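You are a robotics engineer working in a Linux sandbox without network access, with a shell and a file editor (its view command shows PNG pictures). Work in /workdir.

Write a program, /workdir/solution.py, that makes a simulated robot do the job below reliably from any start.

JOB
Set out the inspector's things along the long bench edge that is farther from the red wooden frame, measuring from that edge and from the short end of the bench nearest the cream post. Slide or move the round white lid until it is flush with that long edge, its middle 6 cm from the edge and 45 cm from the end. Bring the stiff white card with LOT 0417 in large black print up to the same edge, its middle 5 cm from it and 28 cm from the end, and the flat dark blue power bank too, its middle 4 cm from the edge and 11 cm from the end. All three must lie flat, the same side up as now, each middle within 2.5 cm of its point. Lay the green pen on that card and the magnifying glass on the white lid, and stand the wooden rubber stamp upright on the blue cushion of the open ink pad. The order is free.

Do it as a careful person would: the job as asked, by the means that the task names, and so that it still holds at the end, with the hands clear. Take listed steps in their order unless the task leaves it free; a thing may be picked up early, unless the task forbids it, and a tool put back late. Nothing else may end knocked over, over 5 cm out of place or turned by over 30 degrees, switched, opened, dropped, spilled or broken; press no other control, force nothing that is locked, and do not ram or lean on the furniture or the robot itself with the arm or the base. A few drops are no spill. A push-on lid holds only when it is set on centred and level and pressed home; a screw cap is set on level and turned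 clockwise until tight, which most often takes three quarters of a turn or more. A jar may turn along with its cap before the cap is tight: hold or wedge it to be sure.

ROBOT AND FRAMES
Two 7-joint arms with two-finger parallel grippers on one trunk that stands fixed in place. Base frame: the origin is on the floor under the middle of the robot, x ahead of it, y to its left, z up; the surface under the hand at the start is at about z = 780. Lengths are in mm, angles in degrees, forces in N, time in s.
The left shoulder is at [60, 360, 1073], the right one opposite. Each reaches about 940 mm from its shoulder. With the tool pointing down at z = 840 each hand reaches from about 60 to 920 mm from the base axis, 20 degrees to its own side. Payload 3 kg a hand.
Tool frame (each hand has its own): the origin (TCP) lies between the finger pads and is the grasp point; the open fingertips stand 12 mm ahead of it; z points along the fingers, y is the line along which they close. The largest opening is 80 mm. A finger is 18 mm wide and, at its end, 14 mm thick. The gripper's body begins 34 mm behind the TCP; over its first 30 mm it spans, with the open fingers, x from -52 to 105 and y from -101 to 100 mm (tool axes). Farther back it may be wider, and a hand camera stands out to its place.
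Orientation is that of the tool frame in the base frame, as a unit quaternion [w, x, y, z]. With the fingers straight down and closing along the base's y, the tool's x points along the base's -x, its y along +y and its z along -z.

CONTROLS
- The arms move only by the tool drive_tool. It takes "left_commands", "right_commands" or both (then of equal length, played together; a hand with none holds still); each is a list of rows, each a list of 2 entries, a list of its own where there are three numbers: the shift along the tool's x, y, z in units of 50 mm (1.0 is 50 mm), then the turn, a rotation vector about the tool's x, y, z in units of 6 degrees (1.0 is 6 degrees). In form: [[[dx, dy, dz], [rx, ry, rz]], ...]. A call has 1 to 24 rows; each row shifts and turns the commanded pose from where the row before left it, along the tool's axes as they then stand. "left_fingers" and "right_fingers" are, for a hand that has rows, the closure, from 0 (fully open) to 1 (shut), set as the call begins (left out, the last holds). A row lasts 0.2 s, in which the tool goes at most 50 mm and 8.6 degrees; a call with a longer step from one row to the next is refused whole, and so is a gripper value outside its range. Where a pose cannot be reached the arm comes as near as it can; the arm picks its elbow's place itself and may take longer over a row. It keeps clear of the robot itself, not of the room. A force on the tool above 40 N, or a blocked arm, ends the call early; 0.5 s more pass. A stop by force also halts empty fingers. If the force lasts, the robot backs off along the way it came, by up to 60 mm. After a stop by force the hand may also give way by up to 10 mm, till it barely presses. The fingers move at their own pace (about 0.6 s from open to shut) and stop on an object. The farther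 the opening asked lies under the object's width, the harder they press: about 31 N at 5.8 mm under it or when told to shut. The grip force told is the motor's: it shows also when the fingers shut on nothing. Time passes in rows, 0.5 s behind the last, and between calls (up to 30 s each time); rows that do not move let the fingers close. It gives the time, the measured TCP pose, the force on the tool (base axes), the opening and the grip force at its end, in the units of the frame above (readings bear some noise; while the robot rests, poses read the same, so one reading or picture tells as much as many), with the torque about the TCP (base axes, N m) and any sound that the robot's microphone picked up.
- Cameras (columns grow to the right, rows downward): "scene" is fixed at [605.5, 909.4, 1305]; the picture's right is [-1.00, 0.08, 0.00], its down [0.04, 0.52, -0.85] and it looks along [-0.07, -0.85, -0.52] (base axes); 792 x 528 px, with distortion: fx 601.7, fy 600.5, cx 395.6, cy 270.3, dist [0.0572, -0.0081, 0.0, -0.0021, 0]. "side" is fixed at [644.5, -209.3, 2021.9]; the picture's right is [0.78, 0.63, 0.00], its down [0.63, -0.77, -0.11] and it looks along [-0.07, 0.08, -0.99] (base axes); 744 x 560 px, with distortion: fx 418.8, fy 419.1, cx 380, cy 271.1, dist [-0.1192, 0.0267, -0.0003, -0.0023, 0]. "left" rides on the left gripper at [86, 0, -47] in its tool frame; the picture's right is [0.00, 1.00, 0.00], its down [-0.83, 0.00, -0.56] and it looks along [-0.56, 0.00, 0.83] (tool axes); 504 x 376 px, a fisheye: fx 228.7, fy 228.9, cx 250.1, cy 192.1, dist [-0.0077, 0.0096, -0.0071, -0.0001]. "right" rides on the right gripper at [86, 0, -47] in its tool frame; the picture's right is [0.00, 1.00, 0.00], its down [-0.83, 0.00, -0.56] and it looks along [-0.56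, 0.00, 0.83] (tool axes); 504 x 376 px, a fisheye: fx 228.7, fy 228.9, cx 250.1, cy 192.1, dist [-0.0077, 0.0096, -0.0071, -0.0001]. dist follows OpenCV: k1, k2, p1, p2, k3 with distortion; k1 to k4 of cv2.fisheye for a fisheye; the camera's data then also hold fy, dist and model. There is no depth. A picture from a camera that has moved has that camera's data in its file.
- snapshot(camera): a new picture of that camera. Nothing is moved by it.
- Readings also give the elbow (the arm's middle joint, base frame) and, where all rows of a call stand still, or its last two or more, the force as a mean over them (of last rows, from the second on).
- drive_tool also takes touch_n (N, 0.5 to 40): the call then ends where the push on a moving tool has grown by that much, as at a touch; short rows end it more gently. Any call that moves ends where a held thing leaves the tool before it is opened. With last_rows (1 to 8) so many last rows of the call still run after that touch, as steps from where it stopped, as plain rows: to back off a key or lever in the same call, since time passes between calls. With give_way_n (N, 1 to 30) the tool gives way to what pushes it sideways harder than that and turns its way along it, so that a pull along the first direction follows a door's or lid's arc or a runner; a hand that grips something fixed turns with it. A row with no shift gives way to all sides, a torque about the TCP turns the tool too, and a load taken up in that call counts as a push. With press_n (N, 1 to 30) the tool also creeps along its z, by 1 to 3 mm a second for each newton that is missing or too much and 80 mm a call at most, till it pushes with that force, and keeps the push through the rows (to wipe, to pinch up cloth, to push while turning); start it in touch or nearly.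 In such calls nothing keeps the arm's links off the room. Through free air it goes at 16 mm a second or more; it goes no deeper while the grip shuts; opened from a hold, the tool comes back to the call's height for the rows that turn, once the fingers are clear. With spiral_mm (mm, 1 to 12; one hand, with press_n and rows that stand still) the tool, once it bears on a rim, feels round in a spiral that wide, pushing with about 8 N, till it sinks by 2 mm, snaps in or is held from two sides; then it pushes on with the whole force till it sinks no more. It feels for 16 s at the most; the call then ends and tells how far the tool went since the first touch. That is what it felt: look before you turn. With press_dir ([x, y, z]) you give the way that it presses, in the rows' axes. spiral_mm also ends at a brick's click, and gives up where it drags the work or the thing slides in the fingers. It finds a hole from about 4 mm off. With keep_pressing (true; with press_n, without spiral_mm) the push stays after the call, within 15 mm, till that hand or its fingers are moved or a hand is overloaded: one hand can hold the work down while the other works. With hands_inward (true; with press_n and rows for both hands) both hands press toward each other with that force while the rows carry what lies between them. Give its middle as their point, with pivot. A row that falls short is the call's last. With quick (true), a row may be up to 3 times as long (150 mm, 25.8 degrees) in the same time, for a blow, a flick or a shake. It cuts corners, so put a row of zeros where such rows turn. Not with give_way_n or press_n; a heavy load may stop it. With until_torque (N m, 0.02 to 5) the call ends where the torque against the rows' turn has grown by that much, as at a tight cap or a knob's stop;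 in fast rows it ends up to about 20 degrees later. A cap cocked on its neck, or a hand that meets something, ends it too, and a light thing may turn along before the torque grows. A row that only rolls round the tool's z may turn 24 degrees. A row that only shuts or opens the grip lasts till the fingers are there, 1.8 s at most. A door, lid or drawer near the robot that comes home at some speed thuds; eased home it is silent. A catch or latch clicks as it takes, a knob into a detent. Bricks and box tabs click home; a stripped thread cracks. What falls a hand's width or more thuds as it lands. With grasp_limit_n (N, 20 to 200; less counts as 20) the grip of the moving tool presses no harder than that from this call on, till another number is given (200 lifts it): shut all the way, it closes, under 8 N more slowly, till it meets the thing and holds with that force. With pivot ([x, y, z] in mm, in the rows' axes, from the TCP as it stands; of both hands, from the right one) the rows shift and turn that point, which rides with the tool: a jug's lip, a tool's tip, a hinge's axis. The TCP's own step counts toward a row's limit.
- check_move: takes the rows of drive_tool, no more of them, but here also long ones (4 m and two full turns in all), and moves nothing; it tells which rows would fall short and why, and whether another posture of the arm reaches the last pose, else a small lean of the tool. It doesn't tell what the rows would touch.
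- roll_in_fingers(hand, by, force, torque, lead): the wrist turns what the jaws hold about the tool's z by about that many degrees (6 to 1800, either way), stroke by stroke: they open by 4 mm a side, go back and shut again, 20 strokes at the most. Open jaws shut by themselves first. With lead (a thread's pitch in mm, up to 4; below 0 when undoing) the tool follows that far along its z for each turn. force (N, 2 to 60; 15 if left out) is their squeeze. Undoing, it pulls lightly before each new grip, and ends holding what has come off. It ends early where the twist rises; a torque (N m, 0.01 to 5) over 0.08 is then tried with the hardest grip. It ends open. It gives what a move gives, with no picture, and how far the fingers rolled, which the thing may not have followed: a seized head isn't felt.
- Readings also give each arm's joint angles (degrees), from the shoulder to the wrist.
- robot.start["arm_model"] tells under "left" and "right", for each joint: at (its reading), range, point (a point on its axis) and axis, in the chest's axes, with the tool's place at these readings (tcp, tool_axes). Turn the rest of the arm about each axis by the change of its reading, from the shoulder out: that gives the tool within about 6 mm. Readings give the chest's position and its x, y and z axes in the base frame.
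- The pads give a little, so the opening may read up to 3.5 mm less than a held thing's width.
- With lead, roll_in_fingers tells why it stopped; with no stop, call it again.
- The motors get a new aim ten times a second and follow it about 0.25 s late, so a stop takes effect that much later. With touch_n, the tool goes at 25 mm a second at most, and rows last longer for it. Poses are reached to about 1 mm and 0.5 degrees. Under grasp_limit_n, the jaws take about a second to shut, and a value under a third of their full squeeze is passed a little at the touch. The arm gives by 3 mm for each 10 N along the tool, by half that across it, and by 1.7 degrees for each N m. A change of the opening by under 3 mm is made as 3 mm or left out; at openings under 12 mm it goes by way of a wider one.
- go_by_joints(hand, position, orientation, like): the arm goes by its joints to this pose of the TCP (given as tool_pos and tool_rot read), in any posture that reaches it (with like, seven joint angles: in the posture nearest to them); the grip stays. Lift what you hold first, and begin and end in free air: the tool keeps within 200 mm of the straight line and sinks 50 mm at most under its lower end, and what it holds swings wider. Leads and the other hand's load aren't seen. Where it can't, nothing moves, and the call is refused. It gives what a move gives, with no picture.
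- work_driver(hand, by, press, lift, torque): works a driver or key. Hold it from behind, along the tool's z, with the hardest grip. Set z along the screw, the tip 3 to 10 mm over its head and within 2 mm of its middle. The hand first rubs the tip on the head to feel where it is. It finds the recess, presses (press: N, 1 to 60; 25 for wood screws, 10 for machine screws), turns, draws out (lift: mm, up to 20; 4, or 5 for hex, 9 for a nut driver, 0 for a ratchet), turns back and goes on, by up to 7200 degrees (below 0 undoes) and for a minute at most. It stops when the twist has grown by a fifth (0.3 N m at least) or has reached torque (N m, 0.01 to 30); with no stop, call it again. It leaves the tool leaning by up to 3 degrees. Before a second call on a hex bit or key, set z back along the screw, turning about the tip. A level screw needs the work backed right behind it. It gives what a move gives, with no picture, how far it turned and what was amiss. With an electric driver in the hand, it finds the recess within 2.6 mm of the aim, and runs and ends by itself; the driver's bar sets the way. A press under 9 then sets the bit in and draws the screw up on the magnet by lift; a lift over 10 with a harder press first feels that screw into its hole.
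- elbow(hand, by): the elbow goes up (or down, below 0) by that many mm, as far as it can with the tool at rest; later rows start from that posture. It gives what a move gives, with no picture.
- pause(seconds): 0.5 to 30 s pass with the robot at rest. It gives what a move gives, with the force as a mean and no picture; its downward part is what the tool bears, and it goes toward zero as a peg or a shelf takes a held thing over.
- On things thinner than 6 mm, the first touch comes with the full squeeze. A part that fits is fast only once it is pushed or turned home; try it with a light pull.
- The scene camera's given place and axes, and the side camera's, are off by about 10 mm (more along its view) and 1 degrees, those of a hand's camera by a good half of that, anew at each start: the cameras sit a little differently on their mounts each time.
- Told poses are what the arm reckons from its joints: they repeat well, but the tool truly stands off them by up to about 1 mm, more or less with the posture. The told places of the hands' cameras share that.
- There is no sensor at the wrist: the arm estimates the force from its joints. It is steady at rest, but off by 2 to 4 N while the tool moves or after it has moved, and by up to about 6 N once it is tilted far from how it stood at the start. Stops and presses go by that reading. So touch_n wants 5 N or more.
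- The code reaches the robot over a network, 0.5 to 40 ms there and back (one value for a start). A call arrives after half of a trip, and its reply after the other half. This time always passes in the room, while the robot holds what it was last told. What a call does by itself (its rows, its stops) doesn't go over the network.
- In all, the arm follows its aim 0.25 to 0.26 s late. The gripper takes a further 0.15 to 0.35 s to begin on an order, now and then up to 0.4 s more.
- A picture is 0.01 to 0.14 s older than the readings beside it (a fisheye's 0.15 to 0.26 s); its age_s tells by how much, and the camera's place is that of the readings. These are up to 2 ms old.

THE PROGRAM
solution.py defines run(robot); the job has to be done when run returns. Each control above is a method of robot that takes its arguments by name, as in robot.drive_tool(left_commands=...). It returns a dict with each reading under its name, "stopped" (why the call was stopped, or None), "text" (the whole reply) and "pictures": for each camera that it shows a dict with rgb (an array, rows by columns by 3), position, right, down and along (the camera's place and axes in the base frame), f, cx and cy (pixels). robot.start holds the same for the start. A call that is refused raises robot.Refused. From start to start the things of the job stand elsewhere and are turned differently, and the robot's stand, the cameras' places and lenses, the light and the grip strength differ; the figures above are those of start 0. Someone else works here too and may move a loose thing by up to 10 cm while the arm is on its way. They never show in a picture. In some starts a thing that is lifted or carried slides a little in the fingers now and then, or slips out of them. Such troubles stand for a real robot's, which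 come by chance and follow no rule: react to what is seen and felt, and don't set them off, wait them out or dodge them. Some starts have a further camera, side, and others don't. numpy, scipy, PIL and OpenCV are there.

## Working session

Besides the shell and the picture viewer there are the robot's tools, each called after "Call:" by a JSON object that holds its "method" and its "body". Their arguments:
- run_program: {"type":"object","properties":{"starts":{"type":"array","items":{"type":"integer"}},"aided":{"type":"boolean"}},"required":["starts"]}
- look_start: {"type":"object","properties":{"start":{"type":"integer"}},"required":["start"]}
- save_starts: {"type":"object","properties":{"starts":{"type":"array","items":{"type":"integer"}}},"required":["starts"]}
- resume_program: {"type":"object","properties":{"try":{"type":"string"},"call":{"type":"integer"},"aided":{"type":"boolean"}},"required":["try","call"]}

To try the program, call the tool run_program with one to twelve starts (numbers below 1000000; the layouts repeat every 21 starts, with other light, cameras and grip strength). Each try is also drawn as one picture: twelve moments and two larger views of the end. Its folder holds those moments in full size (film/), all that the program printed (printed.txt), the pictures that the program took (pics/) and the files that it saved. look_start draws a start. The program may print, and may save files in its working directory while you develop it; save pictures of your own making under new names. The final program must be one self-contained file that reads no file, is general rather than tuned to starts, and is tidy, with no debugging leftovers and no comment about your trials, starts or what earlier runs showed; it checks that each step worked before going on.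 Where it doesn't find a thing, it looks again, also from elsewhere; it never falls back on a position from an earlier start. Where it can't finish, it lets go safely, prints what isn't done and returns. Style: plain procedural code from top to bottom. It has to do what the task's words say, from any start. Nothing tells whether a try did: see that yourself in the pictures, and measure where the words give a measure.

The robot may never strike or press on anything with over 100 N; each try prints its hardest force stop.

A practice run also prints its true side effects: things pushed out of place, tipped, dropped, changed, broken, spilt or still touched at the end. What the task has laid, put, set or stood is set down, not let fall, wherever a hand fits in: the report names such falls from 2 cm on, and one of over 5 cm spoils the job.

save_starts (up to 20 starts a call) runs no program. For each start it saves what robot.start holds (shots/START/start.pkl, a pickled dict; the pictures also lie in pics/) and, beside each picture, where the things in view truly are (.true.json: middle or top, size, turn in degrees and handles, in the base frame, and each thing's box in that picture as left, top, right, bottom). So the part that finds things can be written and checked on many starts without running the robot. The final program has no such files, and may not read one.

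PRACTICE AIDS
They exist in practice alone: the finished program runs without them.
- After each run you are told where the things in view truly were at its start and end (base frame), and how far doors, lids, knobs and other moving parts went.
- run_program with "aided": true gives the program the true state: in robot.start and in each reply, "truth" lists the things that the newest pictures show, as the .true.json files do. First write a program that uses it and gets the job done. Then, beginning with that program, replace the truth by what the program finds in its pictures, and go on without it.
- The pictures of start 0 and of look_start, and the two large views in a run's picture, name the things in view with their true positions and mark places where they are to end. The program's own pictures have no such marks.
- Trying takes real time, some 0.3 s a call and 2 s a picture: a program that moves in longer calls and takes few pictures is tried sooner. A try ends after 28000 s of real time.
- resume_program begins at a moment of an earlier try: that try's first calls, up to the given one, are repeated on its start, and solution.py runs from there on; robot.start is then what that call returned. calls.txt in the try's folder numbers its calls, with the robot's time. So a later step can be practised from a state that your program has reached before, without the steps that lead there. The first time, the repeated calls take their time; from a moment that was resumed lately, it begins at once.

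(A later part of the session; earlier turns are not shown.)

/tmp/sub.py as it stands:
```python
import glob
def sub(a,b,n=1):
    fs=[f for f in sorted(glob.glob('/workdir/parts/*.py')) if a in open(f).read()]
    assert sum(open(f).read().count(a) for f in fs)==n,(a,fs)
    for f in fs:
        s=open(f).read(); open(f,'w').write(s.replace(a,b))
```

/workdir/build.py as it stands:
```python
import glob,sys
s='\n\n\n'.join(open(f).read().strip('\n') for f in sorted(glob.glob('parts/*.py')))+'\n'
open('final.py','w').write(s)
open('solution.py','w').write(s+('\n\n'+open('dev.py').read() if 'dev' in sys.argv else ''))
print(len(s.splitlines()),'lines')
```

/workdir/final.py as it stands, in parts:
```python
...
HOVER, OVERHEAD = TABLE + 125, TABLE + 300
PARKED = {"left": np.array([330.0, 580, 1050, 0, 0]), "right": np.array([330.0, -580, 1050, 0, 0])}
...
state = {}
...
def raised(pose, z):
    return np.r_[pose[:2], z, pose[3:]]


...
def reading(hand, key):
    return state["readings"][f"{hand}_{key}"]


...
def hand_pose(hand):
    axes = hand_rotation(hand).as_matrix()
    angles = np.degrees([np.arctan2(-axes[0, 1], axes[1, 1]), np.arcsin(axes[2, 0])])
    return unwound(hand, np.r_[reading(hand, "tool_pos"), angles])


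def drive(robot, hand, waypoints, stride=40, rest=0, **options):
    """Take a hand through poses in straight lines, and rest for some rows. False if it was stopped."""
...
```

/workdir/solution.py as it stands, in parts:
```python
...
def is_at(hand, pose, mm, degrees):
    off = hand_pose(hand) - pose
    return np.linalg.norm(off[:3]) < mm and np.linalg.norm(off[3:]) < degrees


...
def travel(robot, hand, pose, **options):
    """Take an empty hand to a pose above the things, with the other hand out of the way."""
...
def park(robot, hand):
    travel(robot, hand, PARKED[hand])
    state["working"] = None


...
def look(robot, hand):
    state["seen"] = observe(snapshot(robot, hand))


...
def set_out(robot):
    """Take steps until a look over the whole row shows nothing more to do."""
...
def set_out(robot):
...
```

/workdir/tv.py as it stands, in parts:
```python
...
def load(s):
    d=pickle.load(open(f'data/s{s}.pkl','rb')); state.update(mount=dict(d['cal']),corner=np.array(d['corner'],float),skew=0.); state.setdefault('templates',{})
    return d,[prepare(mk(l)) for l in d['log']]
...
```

Call:
{"method": "run_program", "body": {"starts": [116,105,110], "aided": true}}

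```text
start 116: the program ran to its end; ended at 1059 s after 517 calls; force stops 0; side effects: none; picture: runs/042_start116/film.png
truly, at the start (base frame, mm): lid middle [550.0, 90.0, 785.0], turned 90.0 degrees; bare bench strip top [480.0, -120.0, 780.0], turned 90.0 degrees; inspection card middle [408.0, 389.0, 780.0], turned 90.0 degrees; power bank middle [540.0, 429.0, 787.0], turned 90.0 degrees; pen middle [363.0, -121.0, 785.0], turned -89.0 degrees; magnifying glass middle [466.0, -241.0, 789.0], turned -92.0 degrees; rubber stamp middle [615.0, -347.0, 819.0], turned -81.0 degrees; ink pad top [490.0, -42.0, 794.0], turned -94.0 degrees; blue-slip bag middle [685.0, 111.0, 910.0], turned 90.0 degrees; ink pad middle [526.0, -45.0, 788.0], turned -94.0 degrees; black desk fan plug middle [844.0, 255.0, 915.0], turned 90.0 degrees; green-slip bag middle [685.0, -53.0, 895.0], turned 90.0 degrees; black desk fan cord middle [875.0, 253.0, 813.0]
truly, at the end (base frame, mm): lid middle [411.0, 60.0, 785.0], turned 90.0 degrees; bare bench strip top [480.0, -120.0, 780.0], turned 90.0 degrees; inspection card middle [399.0, 218.0, 780.0], turned 91.0 degrees; power bank middle [389.0, 388.0, 787.0], turned 90.0 degrees; pen middle [399.0, 223.0, 786.0], turned -89.0 degrees; magnifying glass middle [413.0, 67.0, 798.0], turned -105.0 degrees; rubber stamp middle [490.0, -38.0, 833.0], turned -96.0 degrees; ink pad top [490.0, -42.0, 794.0], turned -94.0 degrees; stud bag middle [467.0, -897.0, 880.0], turned 90.0 degrees; collar bag middle [667.0, -699.0, 815.0], turned 90.0 degrees; blue rag middle [679.0, -721.0, 813.0], its own corners [[742.0, -817.0, 783.0], [767.0, -658.0, 781.0], [630.0, -631.0, 796.0], [592.0, -778.0, 782.0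]], 68% lying open
fell [104.3 524.7] [809.  26. 122.] -> OK [-3.  1. 39.] tries 2 0 4 searches 0 128s
fell [190. 638.] [803.  10. 108.] -> OK [-2.  2. 39.] tries 2 0 4 searches 0 127s
fell [135.4 865.8] [803. -16. 108.] -> OK [ 0.  4. 39.] tries 2 0 4 searches 0 135s
fell [181.8 700.9] [803.  52. 108.] -> OK [ 0.  4. 39.] tries 2 0 6 searches 1 182s
All six things are set out.
calls 517 time 1059.0 tries [0, 0, 0, 0, 2, 0, 6, 0, 0] searches 1

start 105: the program ran to its end; ended at 1084 s after 475 calls; force stops 0; side effects: none; picture: runs/042_start105/film.png
truly, at the start (base frame, mm): lid middle [750.0, 90.0, 785.0], turned 90.0 degrees; bare bench strip top [680.0, -120.0, 780.0], turned 90.0 degrees; inspection card middle [650.0, 262.0, 780.0], turned 90.0 degrees; power bank middle [792.0, 408.0, 787.0], turned 90.0 degrees; pen middle [605.0, -119.0, 785.0], turned -107.0 degrees; magnifying glass middle [644.0, -377.0, 789.0], turned 65.0 degrees; rubber stamp middle [780.0, -305.0, 819.0], turned -44.0 degrees; ink pad top [786.0, -60.0, 794.0], turned 90.0 degrees; ink pad middle [750.0, -60.0, 788.0], turned 90.0 degrees; green-slip bag middle [885.0, -53.0, 895.0], turned 90.0 degrees; steel bowl middle [930.0, -260.0, 809.0], turned 90.0 degrees; rejected pin middle [916.0, -260.0, 788.0], turned 84.0 degrees; rejected pin middle [930.0, -258.0, 788.0], turned -85.0 degrees; blue-slip bag middle [885.0, 111.0, 910.0], turned 90.0 degrees; rejected pin middle [944.0, -263.0, 788.0], turned 98.0 degrees; large pin bag middle [974.0, -459.0, 910.0], turned 90.0 degrees
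truly, at the end (base frame, mm): lid middle [613.0, 50.0, 785.0], turned 89.0 degrees; bare bench strip top [680.0, -120.0, 780.0], turned 90.0 degrees; inspection card middle [602.0, 218.0, 780.0], turned 91.0 degrees; power bank middle [590.0, 401.0, 787.0], turned 90.0 degrees; pen middle [602.0, 221.0, 786.0], turned -89.0 degrees; magnifying glass middle [610.0, 45.0, 798.0], turned 59.0 degrees; rubber stamp middle [778.0, -55.0, 833.0], turned -83.0 degrees; ink pad top [786.0, -60.0, 794.0], turned 90.0 degrees
truly, parts that move: fan rotor turns from 0 (shut) to 360 (open) degrees: -0 at the start, -0 to -0 on the way, -0 at the end
fell [236.1 552.6] [ 833. -104.    0.] -> OK [ 0.  7. 39.] tries 0 0 0 searches 1 30s
fell [127.1 602.6] [805. 170. 114.] -> OK [-4. -7. 39.] tries 2 0 5 searches 0 132s
fell [ 43.1 610.6] [ 795. -121.   89.] -> OK [-5.  2. 39.] tries 3 13 0 searches 1 277s
fell [221.1 566.6] [ 834. -106.    3.] -> OK [-8.  5. 39.] tries 2 0 0 searches 0 61s
All six things are set out.
calls 475 time 1083.8 tries [0, 0, 0, 0, 2, 0, 0, 0, 0] searches 0

start 110: the program ran to its end; ended at 1448 s after 628 calls; force stops 15, the hardest at 64 N; side effects: stamp tipped; picture: runs/042_start110/film.png
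truly, at the start (base frame, mm): lid middle [550.0, 40.0, 785.0], turned 90.0 degrees; bare bench strip top [480.0, -170.0, 780.0], turned 90.0 degrees; inspection card middle [448.0, 325.0, 780.0], turned 90.0 degrees; power bank middle [526.0, 385.0, 787.0], turned 90.0 degrees; pen middle [418.0, -210.0, 785.0], turned -177.0 degrees; magnifying glass middle [453.0, -388.0, 789.0], turned 132.0 degrees; rubber stamp middle [607.0, -299.0, 819.0], turned -107.0 degrees; ink pad top [586.0, -110.0, 794.0], turned 90.0 degrees; green-slip bag middle [685.0, -102.0, 895.0], turned 90.0 degrees; ink pad middle [550.0, -110.0, 788.0], turned 90.0 degrees; steel bowl middle [730.0, -310.0, 809.0], turned 90.0 degrees; rejected pin middle [716.0, -310.0, 788.0], turned 84.0 degrees; rejected pin middle [730.0, -308.0, 788.0], turned -85.0 degrees; rejected pin middle [744.0, -313.0, 788.0], turned 98.0 degrees; blue-slip bag middle [685.0, 62.0, 910.0], turned 90.0 degrees; large pin bag middle [775.0, -508.0, 910.0], turned 90.0 degrees
truly, at the end (base frame, mm): lid middle [411.0, -1.0, 785.0], turned 91.0 degrees; bare bench strip top [480.0, -170.0, 780.0], turned 90.0 degrees; inspection card middle [399.0, 169.0, 780.0], turned 90.0 degrees; power bank middle [390.0, 341.0, 787.0], turned 90.0 degrees; pen middle [386.0, 168.0, 787.0], turned -90.0 degrees; magnifying glass middle [413.0, -11.0, 798.0], turned 105.0 degrees; rubber stamp middle [430.0, -289.0, 804.0], turned -85.0 degrees; ink pad top [586.0, -110.0, 794.0], turned 90.0 degrees; ink pad middle [550.0, -110.0, 788.0], turned 90.0 degrees; green-slip bag middle [677.0, -104.0, 892.0]; steel bowl middle [730.0, -310.0, 809.0], turned 90.0 degrees; rejected pin middle [730.0, -308.0, 788.0], turned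 -85.0 degrees; rejected pin middle [744.0, -313.0, 788.0], turned 98.0 degrees; blue-slip bag middle [685.0, 62.0, 910.0], turned 90.0 degrees; large pin bag middle [775.0, -508.0, 910.0], turned 90.0 degrees; black phone middle [951.0, -134.0, 811.0], turned 29.0 degrees
fell [167.8 746.7] [803. 158. 108.] -> OK [-1. -1. 39.] tries 3 0 5 searches 1 182s
fell [211.9 617.7] [ 809. -124.  122.] -> OK [-3.  6. 39.] tries 3 0 8 searches 0 288s
fell [ 79.8 737.6] [804. -85. 112.] -> FAILED [-156. -179.   10.] tries 0 0 24 searches 2 348s
Not done: stamp
calls 628 time 1448.2 tries [0, 0, 0, 0, 0, 0, 24, 0, 0] searches 2
```

```bash
cd /workdir && grep -n "STOP\|DROPPED\|CLUTTER" runs/042_start110/dev.txt | cut -c1-190 | head -30; awk '/DROPPED/{c++} c==3' runs/042_start110/dev.txt | sed 's/(.route.*//; s/ink pad \[[^;]*;//' | cut -c1-150 | head -50
```

```text
271:      CLUTTER green-slip bag [ 685. -102.  895.   90.] -> [ 688. -103.  893.    0.]
274:      CLUTTER green-slip bag [ 688. -103.  893.    0.] -> [ 673. -102.  892.    0.]
282:      CLUTTER green-slip bag [ 673. -102.  892.    0.] -> [ 692. -107.  893.    0.]
287:      CLUTTER green-slip bag [ 692. -107.  893.    0.] -> [ 695. -107.  893.    0.]
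294:DROPPED at [169.2 755.9]
397:      CLUTTER green-slip bag [ 695. -107.  893.    0.] -> [ 691. -104.  893.    0.]
405:      CLUTTER green-slip bag [ 691. -104.  893.    0.] -> [ 700. -108.  892.    0.]
408:      CLUTTER green-slip bag [ 700. -108.  892.    0.] -> [ 703. -109.  893.    0.]
411:      CLUTTER green-slip bag [ 703. -109.  893.    0.] -> [ 676. -104.  892.    0.]
416:DROPPED at [202.2 604.8]
451:    351 t906 l n13 {'touch_n': 9} [ 491.4 -217.   861.2] F [ 0.4  0.1 -0.6] gap 0.0 q7 -74.8 STOP stopped in row 12 (left hand): the held thing left the tool; the commanded pose is now t
560:DROPPED at [ 73.9 716.1]
589:    460 t1156 l n24 {'left_fingers': 0.30000000000000004} [ 437.4 -184.2  915.9] F [-0.8  0.  -1. ] gap 56.0 q7 -71.7 STOP stopped in row 22 (left hand): the force on the tool passed its
621:    485 t1196 l n24 {'left_fingers': 0.30000000000000004} [ 432.  -184.9  922.5] F [-2.2  1.   0.8] gap 56.0 q7 -73.1 STOP stopped in row 21 (right hand): the force on the tool passed it
622:    486 t1198 l n5 {'left_fingers': 0.30000000000000004} [ 437.9 -200.8  919. ] F [-2.5  1.2 -0.8] gap 56.0 q7 -76.6 STOP stopped in row 3 (right hand): the force on the tool passed its 
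625:    488 t1199 l n6 {'left_fingers': 0.30000000000000004} [ 441.1 -227.   912.6] F [-0.5 -1.1  0.3] gap 56.0 q7 -89.3 STOP stopped in row 4 (left hand): the force on the tool passed its l
626:    489 t1201 l n4 {'left_fingers': 0.30000000000000004} [ 441.8 -239.6  910.3] F [-0.8  0.3  0.7] gap 56.0 q7 -91.3 STOP stopped in row 3 (right hand): the force on the tool passed its 
629:    491 t1211 l n3 {'left_fingers': 0.30000000000000004} [ 446.5 -239.4  907.2] F [-7.8 21.8  1.5] gap 56.0 q7 -89.8 STOP stopped in row 2 (right hand): the force on the tool passed its 
630:    492 t1212 l n3 {'left_fingers': 0.30000000000000004} [ 448.1 -238.3  904.7] F [-6.2 18.8  1.6] gap 56.0 q7 -89.8 STOP stopped in row 2 (left hand): the force on the tool passed its l
633:    494 t1221 l n7 {'left_fingers': 0.30000000000000004} [ 449.7 -230.1  903.1] F [-7.6 18.2 -0.2] gap 56.0 q7 -87.6 STOP stopped in row 2 (left hand): the force on the tool passed its l
634:    495 t1222 l n7 {'left_fingers': 0.30000000000000004} [ 451.3 -229.7  904.6] F [-3.1  1.2 -0.3] gap 56.0 q7 -85.2 STOP stopped in row 2 (left hand): the force on the tool passed its l
664:    521 t1276 l n24 {'left_fingers': 0.30000000000000004} [ 441.2 -214.9  912.3] F [-6.  28.6 -1.1] gap 56.0 q7 -67.8 STOP stopped in row 23 (left hand): the force on the tool passed its
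665:    522 t1276 l n4 {'left_fingers': 0.30000000000000004} [ 442.9 -192.8  892.2] F [-3.8  7.5 -6.8] gap 56.0 q7 -64.1 STOP stopped in row 1 (right hand): the force on the tool passed its 
668:    524 t1286 l n3  [ 444.9 -186.5  890.5] F [-2.2 24.1 -6. ] gap 56.0 q7 -64.0 STOP stopped in row 2 (left hand): the force on the tool passed its limit at 43 N (the readings are from a
669:    525 t1287 l n7 {'left_fingers': 0.30000000000000004} [ 446.1 -184.8  889.9] F [-5.8 20.8  3.5] gap 56.0 q7 -65.4 STOP stopped in row 2 (left hand): the force on the tool passed its l
674:    529 t1291 l n3  [ 448.5 -179.   899.1] F [-3.6 12.  -1.1] gap 55.9 q7 -66.7 STOP stopped in row 3 (right hand): the force on the tool passed its limit at 44 N (the readings are from 
675:    530 t1292 l n8 {'left_fingers': 0.30000000000000004} [ 450.  -172.7  894. ] F [-7.6 11.6  1.6] gap 56.0 q7 -64.5 STOP stopped in row 2 (right hand): the force on the tool passed its 
DROPPED at [ 73.9 716.1]
    436 t1094 r n5  [ 422.9 -267.   904.8] F [-3.  -1.5  0.2] gap 55.9 q7 34.7  
    437 t1096 r n3  [ 424.4 -267.4  905. ] F [-2.8 -1.5 -0.4] gap 55.9 q7 34.6  
  look#86 propped stamp [ 64.3 750.4] z0 y218 s0.76
PLAN propped stamp right m18.0 c38.2 from [ 95.9 725.9] [48.  37.9  0. ] to [127.6 666.3] [48. 20.  0.] spot [ 90. 680.] 200 
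    439 t1107 r n9 {'right_fingers': 0.30000000000000004} [ 440.9 -274.6  904.3] F [-1.8 -1.9  0.4] gap 55.9 q7 118.1  
    440 t1108 r n4 {'right_fingers': 0.30000000000000004} [ 441.  -274.9  903.2] F [-1.9 -1.4  0.6] gap 55.9 q7 117.9  
  look#87 propped stamp [ 64.1 750. ] z0 y221 s0.80
PLAN propped stamp left m27.3 c39.1 from [ 94.2 723.7] [  48.  -138.9    0. ] to [127.6 666.3] [  48. -160.    0.] spot [ 90. 680.] 200 
    442 t1114 r n22  [ 453.4 -275.8  901.9] F [-2.2 -2.1  0.7] gap 55.9 q7 118.1  
    443 t1115 r n24  [ 464.2 -276.5  900.5] F [-1. -1.  0.] gap 55.9 q7 118.6  
    444 t1116 r n3  [ 435.6 -297.8  892.6] F [0.  0.3 0.1] gap 55.9 q7 111.4  
    445 t1120 l n24 {'left_fingers': 0.30000000000000004} [ 441.3 -222.3  913.7] F [ 4.9 14.3  2.9] gap 56.0 q7 -84.0  
    446 t1121 l n4 {'left_fingers': 0.30000000000000004} [ 441.1 -222.3  913.4] F [ 5.4 14.   2.9] gap 56.0 q7 -84.3  
  look#88 stamp MISSING
    448 t1134 l n24  [ 379.4  572.7 1063.1] F [-0.7  0.7  1.1] gap 56.0 q7 -4.9  
    449 t1135 l n4  [ 316.4  572.4 1062.1] F [-2.1 -0.5 -0.4] gap 56.0 q7 -6.8  
    450 t1136 l n3  [ 330.8  580.4 1050.5] F [-1.6 -0.4  1.1] gap 56.0 q7 -7.9  
    451 t1137 r n3  [ 435.2 -298.6  905. ] F [0.1 0.7 0.6] gap 55.9 q7 114.1  
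    452 t1138 r n9 {'right_fingers': 0} [ 436.9 -298.2  911.6] F [ 0.8 -0.3 -1.6] gap 79.9 q7 118.8  
    453 t1139 r n8 {'right_fingers': 0} [ 436.8 -297.9  911.8] F [ 0.   0.  -1.6] gap 79.9 q7 119.9  
  look#89 propped stamp [ 63.1 749.8] z0 y218 s0.78
PLAN propped stamp right m27.7 c39.8 from [ 94.5 724.9] [49.6 38.4 12. ] to [127.6 666.3] [49.6 20.  12. ] spot [ 90. 680.] 200 
    455 t1145 r n6 {'right_fingers': 0.30000000000000004} [ 436.8 -298.1  911.7] F [ 0.1 -0.1 -1.6] gap 55.9 q7 119.9  
    456 t1145 r n6 {'right_fingers': 0.30000000000000004} [ 437.  -298.   910.5] F [-0.2 -0.5 -1.6] gap 55.9 q7 119.5  
  look#90 propped stamp [ 63.2 750.2] z0 y220 s0.78
PLAN propped stamp left m23.1 c40.9 from [ 94.  724.7] [  49.6 -140.4   12. ] to [127.6 666.3] [  49.6 -160.    12. ] spot [ 90. 680.] 200 
    458 t1151 r n21  [ 444.9 -298.6  909.3] F [-0.2 -0.3 -0.4] gap 55.9 q7 117.5  
    459 t1152 r n21  [ 454.4 -298.3  907.7] F [-0.8 -2.4 -1.1] gap 55.9 q7 119.0  
    460 t1156 l n24 {'left_fingers': 0.30000000000000004} [ 437.4 -184.2  915.9] F [-0.8  0.  -1. ] gap 56.0 q7 -71.7 STOP stopped in row 22 (left han
    461 t1157 l n5 {'left_fingers': 0.30000000000000004} [ 446.8 -207.   913.3] F [ 4.  24.4  7.2] gap 56.0 q7 -76.2  
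  look#91 
PLAN propped stamp left m27.7 c39.7 from [ 94.  724.7] [  49.8 -140.4  -14. ] to [127.6 666.3] [  49.8 -160.   -14. ] spot [ 90. 680.] 200 
    463 t1159 l n6 {'left_fingers': 0.30000000000000004} [ 446.9 -207.5  913.4] F [ 3.2 25.6  7.8] gap 56.0 q7 -76.3  
    464 t1160 l n6 {'left_fingers': 0.30000000000000004} [ 447.  -207.4  913.3] F [ 3.7 26.   7.9] gap 56.0 q7 -76.4  
  look#92 
PLAN propped stamp left m18.0 c40.8 from [ 94.  724.7] [  50.6 -140.4   24. ] to [127.6 666.3] [  50.6 -160.    24. ] spot [ 90. 680.] 200 
    466 t1162 l n5 {'left_fingers': 0.30000000000000004} [ 447.  -207.4  913.3] F [ 3.7 26.   7.9] gap 56.0 q7 -76.4  
    467 t1162 l n5 {'left_fingers': 0.30000000000000004} [ 447.  -207.4  913.3] F [ 3.6 26.   7.9] gap 56.0 q7 -76.4  
  look#93 
PLAN propped stamp left m26.9 c40.9 from [ 94.  724.7] [  48.  -140.4    0. ] to [127.6 666.3] [  48. -160.    0.] spot [ 90. 680.] 200 
    469 t1164 l n4 {'left_fingers': 0.30000000000000004} [ 447.  -207.4  913.3] F [ 3.6 26.   7.9] gap 56.0 q7 -76.4  
    470 t1165 l n4 {'left_fingers': 0.30000000000000004} [ 447.  -207.4  913.3] F [ 3.7 26.   8. ] gap 56.0 q7 -76.4  
  look#94 
PLAN propped stamp right m27.7 c41.3 from [ 94.  724.7] [50.6 39.6 24. ] to [127.6 666.3] [50.6 20.  24. ] spot [ 90. 680.] 200 
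    472 t1171 l n23  [ 303.1  564.9 1070.2] F [-0.8 -0.5 -0.1] gap 56.0 q7 -3.9  
    473 t1172 l n3  [ 330.2  579.4 1049.6] F [-1.6  0.4  0.4] gap 56.0 q7 -5.4  
    474 t1172 r n8 {'right_fingers': 0.30000000000000004} [ 452.  -308.9  904.2] F [0.2 0.8 1.6] gap 55.9 q7 119.4  
    475 t1173 r n8 {'right_fingers': 0.30000000000000004} [ 452.  -308.9  903.1] F [0.1 0.8 1.5] gap 55.9 q7 119.2  
  look#95 propped stamp [ 63.6 750.2] z0 y222 s0.78
```

```bash
cd /workdir && grep -B14 "DROPPED at \[ 73.9" runs/042_start110/dev.txt | cut -c1-150; cp final.py solution.py; cat >> solution.py <<'E'

def run(robot):
    np.set_printoptions(suppress=True, precision=1)
    state["readings"] = robot.start
    def show(t): print(t, hand_pose("right"), reading("right", "joint angles"), reading("right", "elbow"))
    show("start")
    print([(j["range"]) for j in robot.start["arm_model"]["right"]["joints"]] if "arm_model" in robot.start and "joints" in robot.start["arm_model"]["right"] else list(robot.start))
    p = hand_pose("right")
    for q in np.linspace(p, [441, -275, 905, 37.9, 0], 5)[1:]:
        drive(robot, "right", [q]); show("step")
    drive(robot, "right", [raised(hand_pose("right"), OVERHEAD)], 20, rest=2); show("up")
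    r = robot.go_by_joints(hand="right", position=PARKED["right"][:3].tolist(), orientation=[0, 0, 1, 0], like=[0, 0, 0, 140, 0, 45, 0])
    state["readings"] = r; show("joints"); print(r["text"][:300])
E
```

```text
    424 t1075 r n2 {'right_fingers': 0.30000000000000004, 'touch_n': 9} [ 581.  -104.9  905.3] F [-2.3 -0.6  1.6] gap 55.6 q7 -24.4  
  look#84 ink pad [236.5 559.2] z0 y90 e[ 0.6 -0.5]; stamp [232. 550.] z14 y273 e[-0.9  2.7]
    426 t1078 r n3 {'right_fingers': 0.30000000000000004, 'touch_n': 9} [ 581.9 -100.5  904.9] F [ 0.1 -0.3  1.3] gap 55.6 q7 -22.5  
    427 t1078 r n1 {'touch_n': 9} [ 582.1 -101.3  904.1] F [-0.5  0.8  1.4] gap 55.6 q7 -22.1  
  close#85 stamp True score 0.94 shift 0.3 true 2.8
    429 t1081 r n2 {'touch_n': 9} [ 582.3 -101.6  877.6] F [-0.6 -0.2  1. ] gap 55.6 q7 -21.3  
    430 t1083 r n7 {'touch_n': 9} [ 582.4 -101.5  861. ] F [-2.5 -0.2  3.7] gap 55.6 q7 -20.4  
    431 t1085 r n7 {'touch_n': 5} [ 582.4 -101.3  853.7] F [-3.3 -1.1  3.8] gap 55.6 q7 -20.5  
    432 t1086 r n3 {'right_fingers': 1.0} [ 582.3 -101.   853.5] F [-3.1 -1.6  2.9] gap 30.0 q7 -20.8  
      TRUE stamp [ 582. -104.  833.   97.    0.] -> [ 437. -256.  846.   43.   68.]
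    433 t1090 r n18  [ 422.9 -266.7  856.4] F [-1.2 -0.5 -0.5] gap 30.0 q7 36.4  
      TRUE stamp [ 437. -256.  846.   43.   68.] -> [ 430. -289.  804.  -85.  112.]
    434 t1092 r n3 {'right_fingers': 0.30000000000000004} [ 423.1 -266.9  856.5] F [-0.2 -1.5 -0.3] gap 55.9 q7 36.4  
    435 t1093 r n3 {'right_fingers': 0.30000000000000004} [ 423.1 -266.9  856.5] F [-0.1 -1.5 -0.3] gap 55.9 q7 36.4  
DROPPED at [ 73.9 716.1]
```

Call:
{"method": "resume_program", "body": {"try": "042_start110", "call": 437}}

```text
start 110: the program ran to its end; ended at 1107 s after 6 calls; force stops 0; side effects: stamp tipped; picture: runs/043_start110/film.png
truly, at the start (base frame, mm): lid middle [550.0, 40.0, 785.0], turned 90.0 degrees; bare bench strip top [480.0, -170.0, 780.0], turned 90.0 degrees; inspection card middle [448.0, 325.0, 780.0], turned 90.0 degrees; power bank middle [526.0, 385.0, 787.0], turned 90.0 degrees; pen middle [418.0, -210.0, 785.0], turned -177.0 degrees; magnifying glass middle [453.0, -388.0, 789.0], turned 132.0 degrees; rubber stamp middle [607.0, -299.0, 819.0], turned -107.0 degrees; ink pad top [586.0, -110.0, 794.0], turned 90.0 degrees; green-slip bag middle [685.0, -102.0, 895.0], turned 90.0 degrees; ink pad middle [550.0, -110.0, 788.0], turned 90.0 degrees; steel bowl middle [730.0, -310.0, 809.0], turned 90.0 degrees; rejected pin middle [716.0, -310.0, 788.0], turned 84.0 degrees; rejected pin middle [730.0, -308.0, 788.0], turned -85.0 degrees; rejected pin middle [744.0, -313.0, 788.0], turned 98.0 degrees; blue-slip bag middle [685.0, 62.0, 910.0], turned 90.0 degrees; large pin bag middle [775.0, -508.0, 910.0], turned 90.0 degrees
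truly, at the end (base frame, mm): lid middle [411.0, -1.0, 785.0], turned 91.0 degrees; bare bench strip top [480.0, -170.0, 780.0], turned 90.0 degrees; inspection card middle [399.0, 169.0, 780.0], turned 90.0 degrees; power bank middle [390.0, 341.0, 787.0], turned 90.0 degrees; pen middle [386.0, 168.0, 787.0], turned -90.0 degrees; magnifying glass middle [413.0, -11.0, 798.0], turned 105.0 degrees; rubber stamp middle [430.0, -289.0, 804.0], turned -85.0 degrees; ink pad top [586.0, -110.0, 794.0], turned 90.0 degrees; stud bag middle [468.0, -947.0, 880.0], turned 90.0 degrees; collar bag middle [667.0, -748.0, 815.0], turned 90.0 degrees
start [ 424.4 -267.4  905.    35.8  -43.6] [-111.0, 78.3, 75.7, 167.0, -125.2, 36.0, 34.6] [23.3, -680.9, 1117.0]
['stopped', 'text', 'time', 'left_tool_pos', 'left_tool_rot', 'left_force', 'left_mean force', 'left_moment', 'left_finger_gap', 'left_grip_force', 'left_joint angles', 'left_elbow', 'right_tool_pos', 'right_tool_rot', 'right_force', 'right_mean force', 'right_moment', 'right_finger_gap', 'right_grip_force', 'right_joint angles', 'right_elbow', "right joints allow a turn about the tool's z of", 'chest position', 'chest axes', 'pictures', 'arm_model']
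step [ 428.5 -269.8  904.4   36.6  -32.9] [-101.6, 36.4, 86.6, 161.0, -108.6, 9.1, 48.9] [102.0, -564.0, 1323.9]
step [ 432.9 -270.4  905.6   36.6  -21.9] [-103.3, -12.3, 96.6, 149.6, -111.5, -28.4, 76.9] [157.0, -304.9, 1380.1]
step [ 437.4 -273.7  905.3   37.6  -10.7] [-124.8, -14.4, 126.1, 134.2, -145.8, -32.8, 117.1] [187.1, -295.1, 1366.9]
step [ 436.9 -273.9  904.4   37.6  -10.2] [-124.8, -15.0, 126.0, 134.0, -145.8, -33.2, 117.2] [188.0, -292.9, 1366.1]
up [ 436.  -273.8  908.4   37.6  -10.7] [-123.7, -13.9, 125.1, 134.3, -146.6, -33.0, 117.9] [183.9, -296.1, 1368.1]
joints [ 330.4 -580.5 1050.2    0.2   -0. ] [-31.6, -35.0, -7.3, 155.0, -4.7, 59.8, -35.4] [-42.9, -309.1, 1379.0]
time: 1107.2
left_tool_pos: [331.2, 579.9, 1050.2]
left_tool_rot: [-0.001, 0.001, 1.0, 0.0]
left_force: [-1.6, -0.3, 0.5]
left_moment: [0.1, -0.18, -0.02]
left_finger_gap: 79.9
left_grip_force: 0.1
left_joint angles: [11.9, -50.0, -46.3, 152.6, -35.9, 71.0, -8.8]
left_elbow: [-129.0, 461.0, 1320.0]
```

```bash
cd /workdir && cat > /tmp/e.py <<'E'
from sub import sub
sub('''    if state["working"] not in (hand, None):
        park(robot, state["working"])
    state["working"] = hand
''','''    if state["working"] not in (hand, None) and not park(robot, state["working"]):
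        return False
    state["working"] = hand
''')
sub('''def park(robot, hand):
    travel(robot, hand, PARKED[hand])
    state["working"] = None
''','''def park(robot, hand):
    """Take a hand out of the way; by its joints if the arm has wound itself up. False if it didn't get there."""
    if not travel(robot, hand, PARKED[hand]) and not state["readings"]["stopped"]:
        state["readings"] = robot.go_by_joints(hand=hand, position=PARKED[hand][:3].tolist(),
                                               orientation=[0, 0, 1, 0], like=robot.start[f"{hand}_joint angles"])
    if is_at(hand, PARKED[hand], 30, 20):
        state["working"] = None
    return state["working"] is None
''')
E
cd /tmp && python3 e.py && cd /workdir && python3 build.py dev && cat >> solution.py <<'E'

def do_job(robot):
    d = pickle.load(open('/workdir/runs/042_start110/dev.pkl', 'rb'))
    for k in ('mount', 'corner', 'skew', 'clutter', 'doubts'): state[k] = d['state'][k]
    state['things'] = d['views'][86]['before']; state['working'] = 'right'
    robot.start = {**robot.start, 'right_joint angles': [12.4, 3.4, 4.7, 127.3, -0.3, 49.2, 17.3]}
    look(robot, 'right'); set_out(robot)
E
```

```text
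1240 lines
```

Call:
{"method": "resume_program", "body": {"try": "042_start110", "call": 437, "aided": true}}

```text
start 110: the program ran to its end; ended at 1239 s after 76 calls; force stops 0; side effects: none; picture: runs/044_start110/film.png
truly, at the start (base frame, mm): lid middle [550.0, 40.0, 785.0], turned 90.0 degrees; bare bench strip top [480.0, -170.0, 780.0], turned 90.0 degrees; inspection card middle [448.0, 325.0, 780.0], turned 90.0 degrees; power bank middle [526.0, 385.0, 787.0], turned 90.0 degrees; pen middle [418.0, -210.0, 785.0], turned -177.0 degrees; magnifying glass middle [453.0, -388.0, 789.0], turned 132.0 degrees; rubber stamp middle [607.0, -299.0, 819.0], turned -107.0 degrees; ink pad top [586.0, -110.0, 794.0], turned 90.0 degrees; green-slip bag middle [685.0, -102.0, 895.0], turned 90.0 degrees; ink pad middle [550.0, -110.0, 788.0], turned 90.0 degrees; steel bowl middle [730.0, -310.0, 809.0], turned 90.0 degrees; rejected pin middle [716.0, -310.0, 788.0], turned 84.0 degrees; rejected pin middle [730.0, -308.0, 788.0], turned -85.0 degrees; rejected pin middle [744.0, -313.0, 788.0], turned 98.0 degrees; blue-slip bag middle [685.0, 62.0, 910.0], turned 90.0 degrees; large pin bag middle [775.0, -508.0, 910.0], turned 90.0 degrees
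truly, at the end (base frame, mm): lid middle [411.0, -1.0, 785.0], turned 91.0 degrees; bare bench strip top [480.0, -170.0, 780.0], turned 90.0 degrees; inspection card middle [399.0, 169.0, 780.0], turned 90.0 degrees; power bank middle [390.0, 341.0, 787.0], turned 90.0 degrees; pen middle [386.0, 168.0, 787.0], turned -90.0 degrees; magnifying glass middle [413.0, -11.0, 798.0], turned 105.0 degrees; rubber stamp middle [581.0, -117.0, 833.0], turned 85.0 degrees; ink pad top [586.0, -110.0, 794.0], turned 90.0 degrees; stud bag middle [468.0, -947.0, 880.0], turned 90.0 degrees
All six things are set out.
calls 76 time 1239.4 tries [0, 0, 0, 0, 2, 0, 6, 0, 0] searches 0
```

```bash
cd /workdir && cat > /tmp/e.py <<'E'
from sub import sub
sub('''    drive(robot, "left", [PARKED["left"]])
    for station''','''    state["working"] = "left"
    for station''')
E
cd /tmp && python3 e.py && cd /workdir && awk '{d=$2-p; p=$2; printf "%s%s:%.1f ", $1, ($4=="snapshot"?"S":""), d}' runs/039_start116/calls.txt | cut -d' ' -f26-135; cat > solution.py <<'E'
def run(robot):
    s = robot.start
    print(s["stopped"], s["left_tool_pos"], s["right_tool_pos"])
E
```

```text
26:31.9 27S:0.1 28:1.6 29:3.9 30S:0.0 31:2.0 32:2.3 33:5.3 34:4.7 35:2.2 36:1.1 37S:0.1 38:1.8 39:3.9 40S:0.0 41:2.0 42:2.6 43:5.3 44:2.1 45:1.2 46S:0.0 47:5.3 48:4.6 49S:0.0 50:1.5 51:3.8 52S:0.0 53:2.1 54:2.3 55:5.3 56:0.8 57:2.1 58:1.2 59S:0.0 60:6.1 61:2.1 62S:0.0 63:1.8 64:4.2 65S:0.1 66:1.9 67:2.3 68:5.3 69:5.3 70:2.6 71:2.1 72:1.2 73S:0.0 74:1.6 75:4.2 76S:0.0 77:2.0 78:2.1 79:5.3 80:1.0 81:2.1 82:1.2 83S:0.0 84:4.2 85S:0.0 86:1.5 87:3.6 88S:0.0 89:2.1 90:1.1 91S:0.1 92:1.9 93S:0.0 94:1.5 95:3.6 96S:0.0 97:1.2 98:2.1 99:1.8 100:2.0 101:1.3 102:3.0 103:0.9 104:0.8 105:2.1 106:2.2 107:1.6 108:2.1 109:1.1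 110S:0.1 111:2.2 112S:0.1 113:3.3 114S:0.1 115:2.2 116:3.8 117S:0.0 118:0.9 119:1.9 120:1.7 121:1.8 122:1.3 123:5.3 124:1.0 125S:0.0 126:2.2 127:2.5 128:1.7 129:2.2 130:1.1 131S:0.0 132:4.1 133S:0.0 134:1.9 135:3.5
```

Call:
{"method": "resume_program", "body": {"try": "039_start116", "call": 83}}

```text
start 116: the program ran to its end; ended at 201 s after 0 calls; force stops 0; side effects: none; picture: runs/045_start116/film.png
truly, at the start (base frame, mm): lid middle [550.0, 90.0, 785.0], turned 90.0 degrees; bare bench strip top [480.0, -120.0, 780.0], turned 90.0 degrees; inspection card middle [408.0, 389.0, 780.0], turned 90.0 degrees; power bank middle [540.0, 429.0, 787.0], turned 90.0 degrees; pen middle [363.0, -121.0, 785.0], turned -89.0 degrees; magnifying glass middle [466.0, -241.0, 789.0], turned -92.0 degrees; rubber stamp middle [615.0, -347.0, 819.0], turned -81.0 degrees; ink pad top [490.0, -42.0, 794.0], turned -94.0 degrees; blue-slip bag middle [685.0, 111.0, 910.0], turned 90.0 degrees; ink pad middle [526.0, -45.0, 788.0], turned -94.0 degrees; black desk fan plug middle [844.0, 255.0, 915.0], turned 90.0 degrees; green-slip bag middle [685.0, -53.0, 895.0], turned 90.0 degrees; black desk fan cord middle [875.0, 253.0, 813.0]
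truly, at the end (base frame, mm): lid middle [407.0, 62.0, 785.0], turned 90.0 degrees; bare bench strip top [480.0, -120.0, 780.0], turned 90.0 degrees; inspection card middle [399.0, 218.0, 780.0], turned 91.0 degrees; power bank middle [540.0, 429.0, 787.0], turned 90.0 degrees; pen middle [363.0, -121.0, 785.0], turned -89.0 degrees; magnifying glass middle [466.0, -241.0, 789.0], turned -92.0 degrees; rubber stamp middle [615.0, -347.0, 819.0], turned -81.0 degrees; ink pad top [490.0, -42.0, 794.0], turned -94.0 degrees; blue-slip bag middle [685.0, 111.0, 910.0], turned 90.0 degrees; ink pad middle [526.0, -45.0, 788.0], turned -94.0 degrees; stud bag middle [467.0, -897.0, 880.0], turned 90.0 degrees; green-slip bag middle [685.0, -53.0, 895.0], turned 90.0 degrees; collar bag middle [667.0, -699.0, 815.0], turned 90.0 degrees; blue rag middle [679.0, -721.0, 813.0], its own corners [[742.0, -817.0, 783.0], [767.0, -658.0, 781.0], [630.0, -631.0, 796.0], [592.0, -778.0, 782.0]], 68% lying open
None [401.0, 236.5, 904.9] [331.5, -580.9, 1047.9]
```

Call:
{"method": "resume_program", "body": {"try": "039_start116", "call": 43}}

```text
start 116: the program ran to its end; ended at 114 s after 0 calls; force stops 0; side effects: sample tub/cap is still touched; picture: runs/046_start116/film.png
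truly, at the start (base frame, mm): lid middle [550.0, 90.0, 785.0], turned 90.0 degrees; bare bench strip top [480.0, -120.0, 780.0], turned 90.0 degrees; inspection card middle [408.0, 389.0, 780.0], turned 90.0 degrees; power bank middle [540.0, 429.0, 787.0], turned 90.0 degrees; pen middle [363.0, -121.0, 785.0], turned -89.0 degrees; magnifying glass middle [466.0, -241.0, 789.0], turned -92.0 degrees; rubber stamp middle [615.0, -347.0, 819.0], turned -81.0 degrees; ink pad top [490.0, -42.0, 794.0], turned -94.0 degrees; blue-slip bag middle [685.0, 111.0, 910.0], turned 90.0 degrees; ink pad middle [526.0, -45.0, 788.0], turned -94.0 degrees; black desk fan plug middle [844.0, 255.0, 915.0], turned 90.0 degrees; green-slip bag middle [685.0, -53.0, 895.0], turned 90.0 degrees; black desk fan cord middle [875.0, 253.0, 813.0]
truly, at the end (base frame, mm): lid middle [441.0, 92.0, 785.0], turned 91.0 degrees; bare bench strip top [480.0, -120.0, 780.0], turned 90.0 degrees; inspection card middle [408.0, 389.0, 780.0], turned 90.0 degrees; power bank middle [540.0, 429.0, 787.0], turned 90.0 degrees; pen middle [363.0, -121.0, 785.0], turned -89.0 degrees; magnifying glass middle [466.0, -241.0, 789.0], turned -92.0 degrees; rubber stamp middle [615.0, -347.0, 819.0], turned -81.0 degrees; ink pad top [490.0, -42.0, 794.0], turned -94.0 degrees; ink pad middle [526.0, -45.0, 788.0], turned -94.0 degrees; blue-slip bag middle [685.0, 111.0, 910.0], turned 90.0 degrees; green-slip bag middle [685.0, -53.0, 895.0], turned 90.0 degrees; stud bag middle [467.0, -897.0, 880.0], turned 90.0 degrees; collar bag middle [667.0, -699.0, 815.0], turned 90.0 degrees; blue rag middle [679.0, -721.0, 813.0], its own corners [[742.0, -817.0, 783.0], [767.0, -658.0, 781.0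], [630.0, -631.0, 796.0], [592.0, -778.0, 782.0]], 68% lying open
None [433.2, 94.7, 801.5] [330.0, -579.2, 1050.2]
```

```bash
cd /workdir && python3 build.py dev && python3 - <<'E'
import ast,re,collections
s=open('final.py').read(); t=ast.parse(s)
print('long',[i+1 for i,l in enumerate(s.splitlines()) if len(l)>120])
names=[n.name for n in t.body if isinstance(n,ast.FunctionDef)]+[x.id for n in t.body if isinstance(n,ast.Assign) for tg in n.targets for x in ast.walk(tg) if isinstance(x,ast.Name)]
print('unused',[n for n in names if len(re.findall(r'\b'+n+r'\b',s))<2])
print([l.strip() for l in s.splitlines() if 'print(' in l or 'open(' in l or 'truth' in l or 'TWINS' in l])
E
python3 -m pyflakes final.py 2>&1 | head -5; diff <(cat parts_v4/*.py) <(cat parts/*.py) | grep -c '^[<>]'
```

```text
1240 lines
long []
unused ['run']
['print("A hand is snagged, and can\'t be moved without dragging something along.")', 'print("The bench was not found.")', 'print("The robot refused a move:", refusal)', 'print("Not done: " + ", ".join(undone) if undone else "All six things are set out.")']
python3.13: No module named pyflakes
96
```

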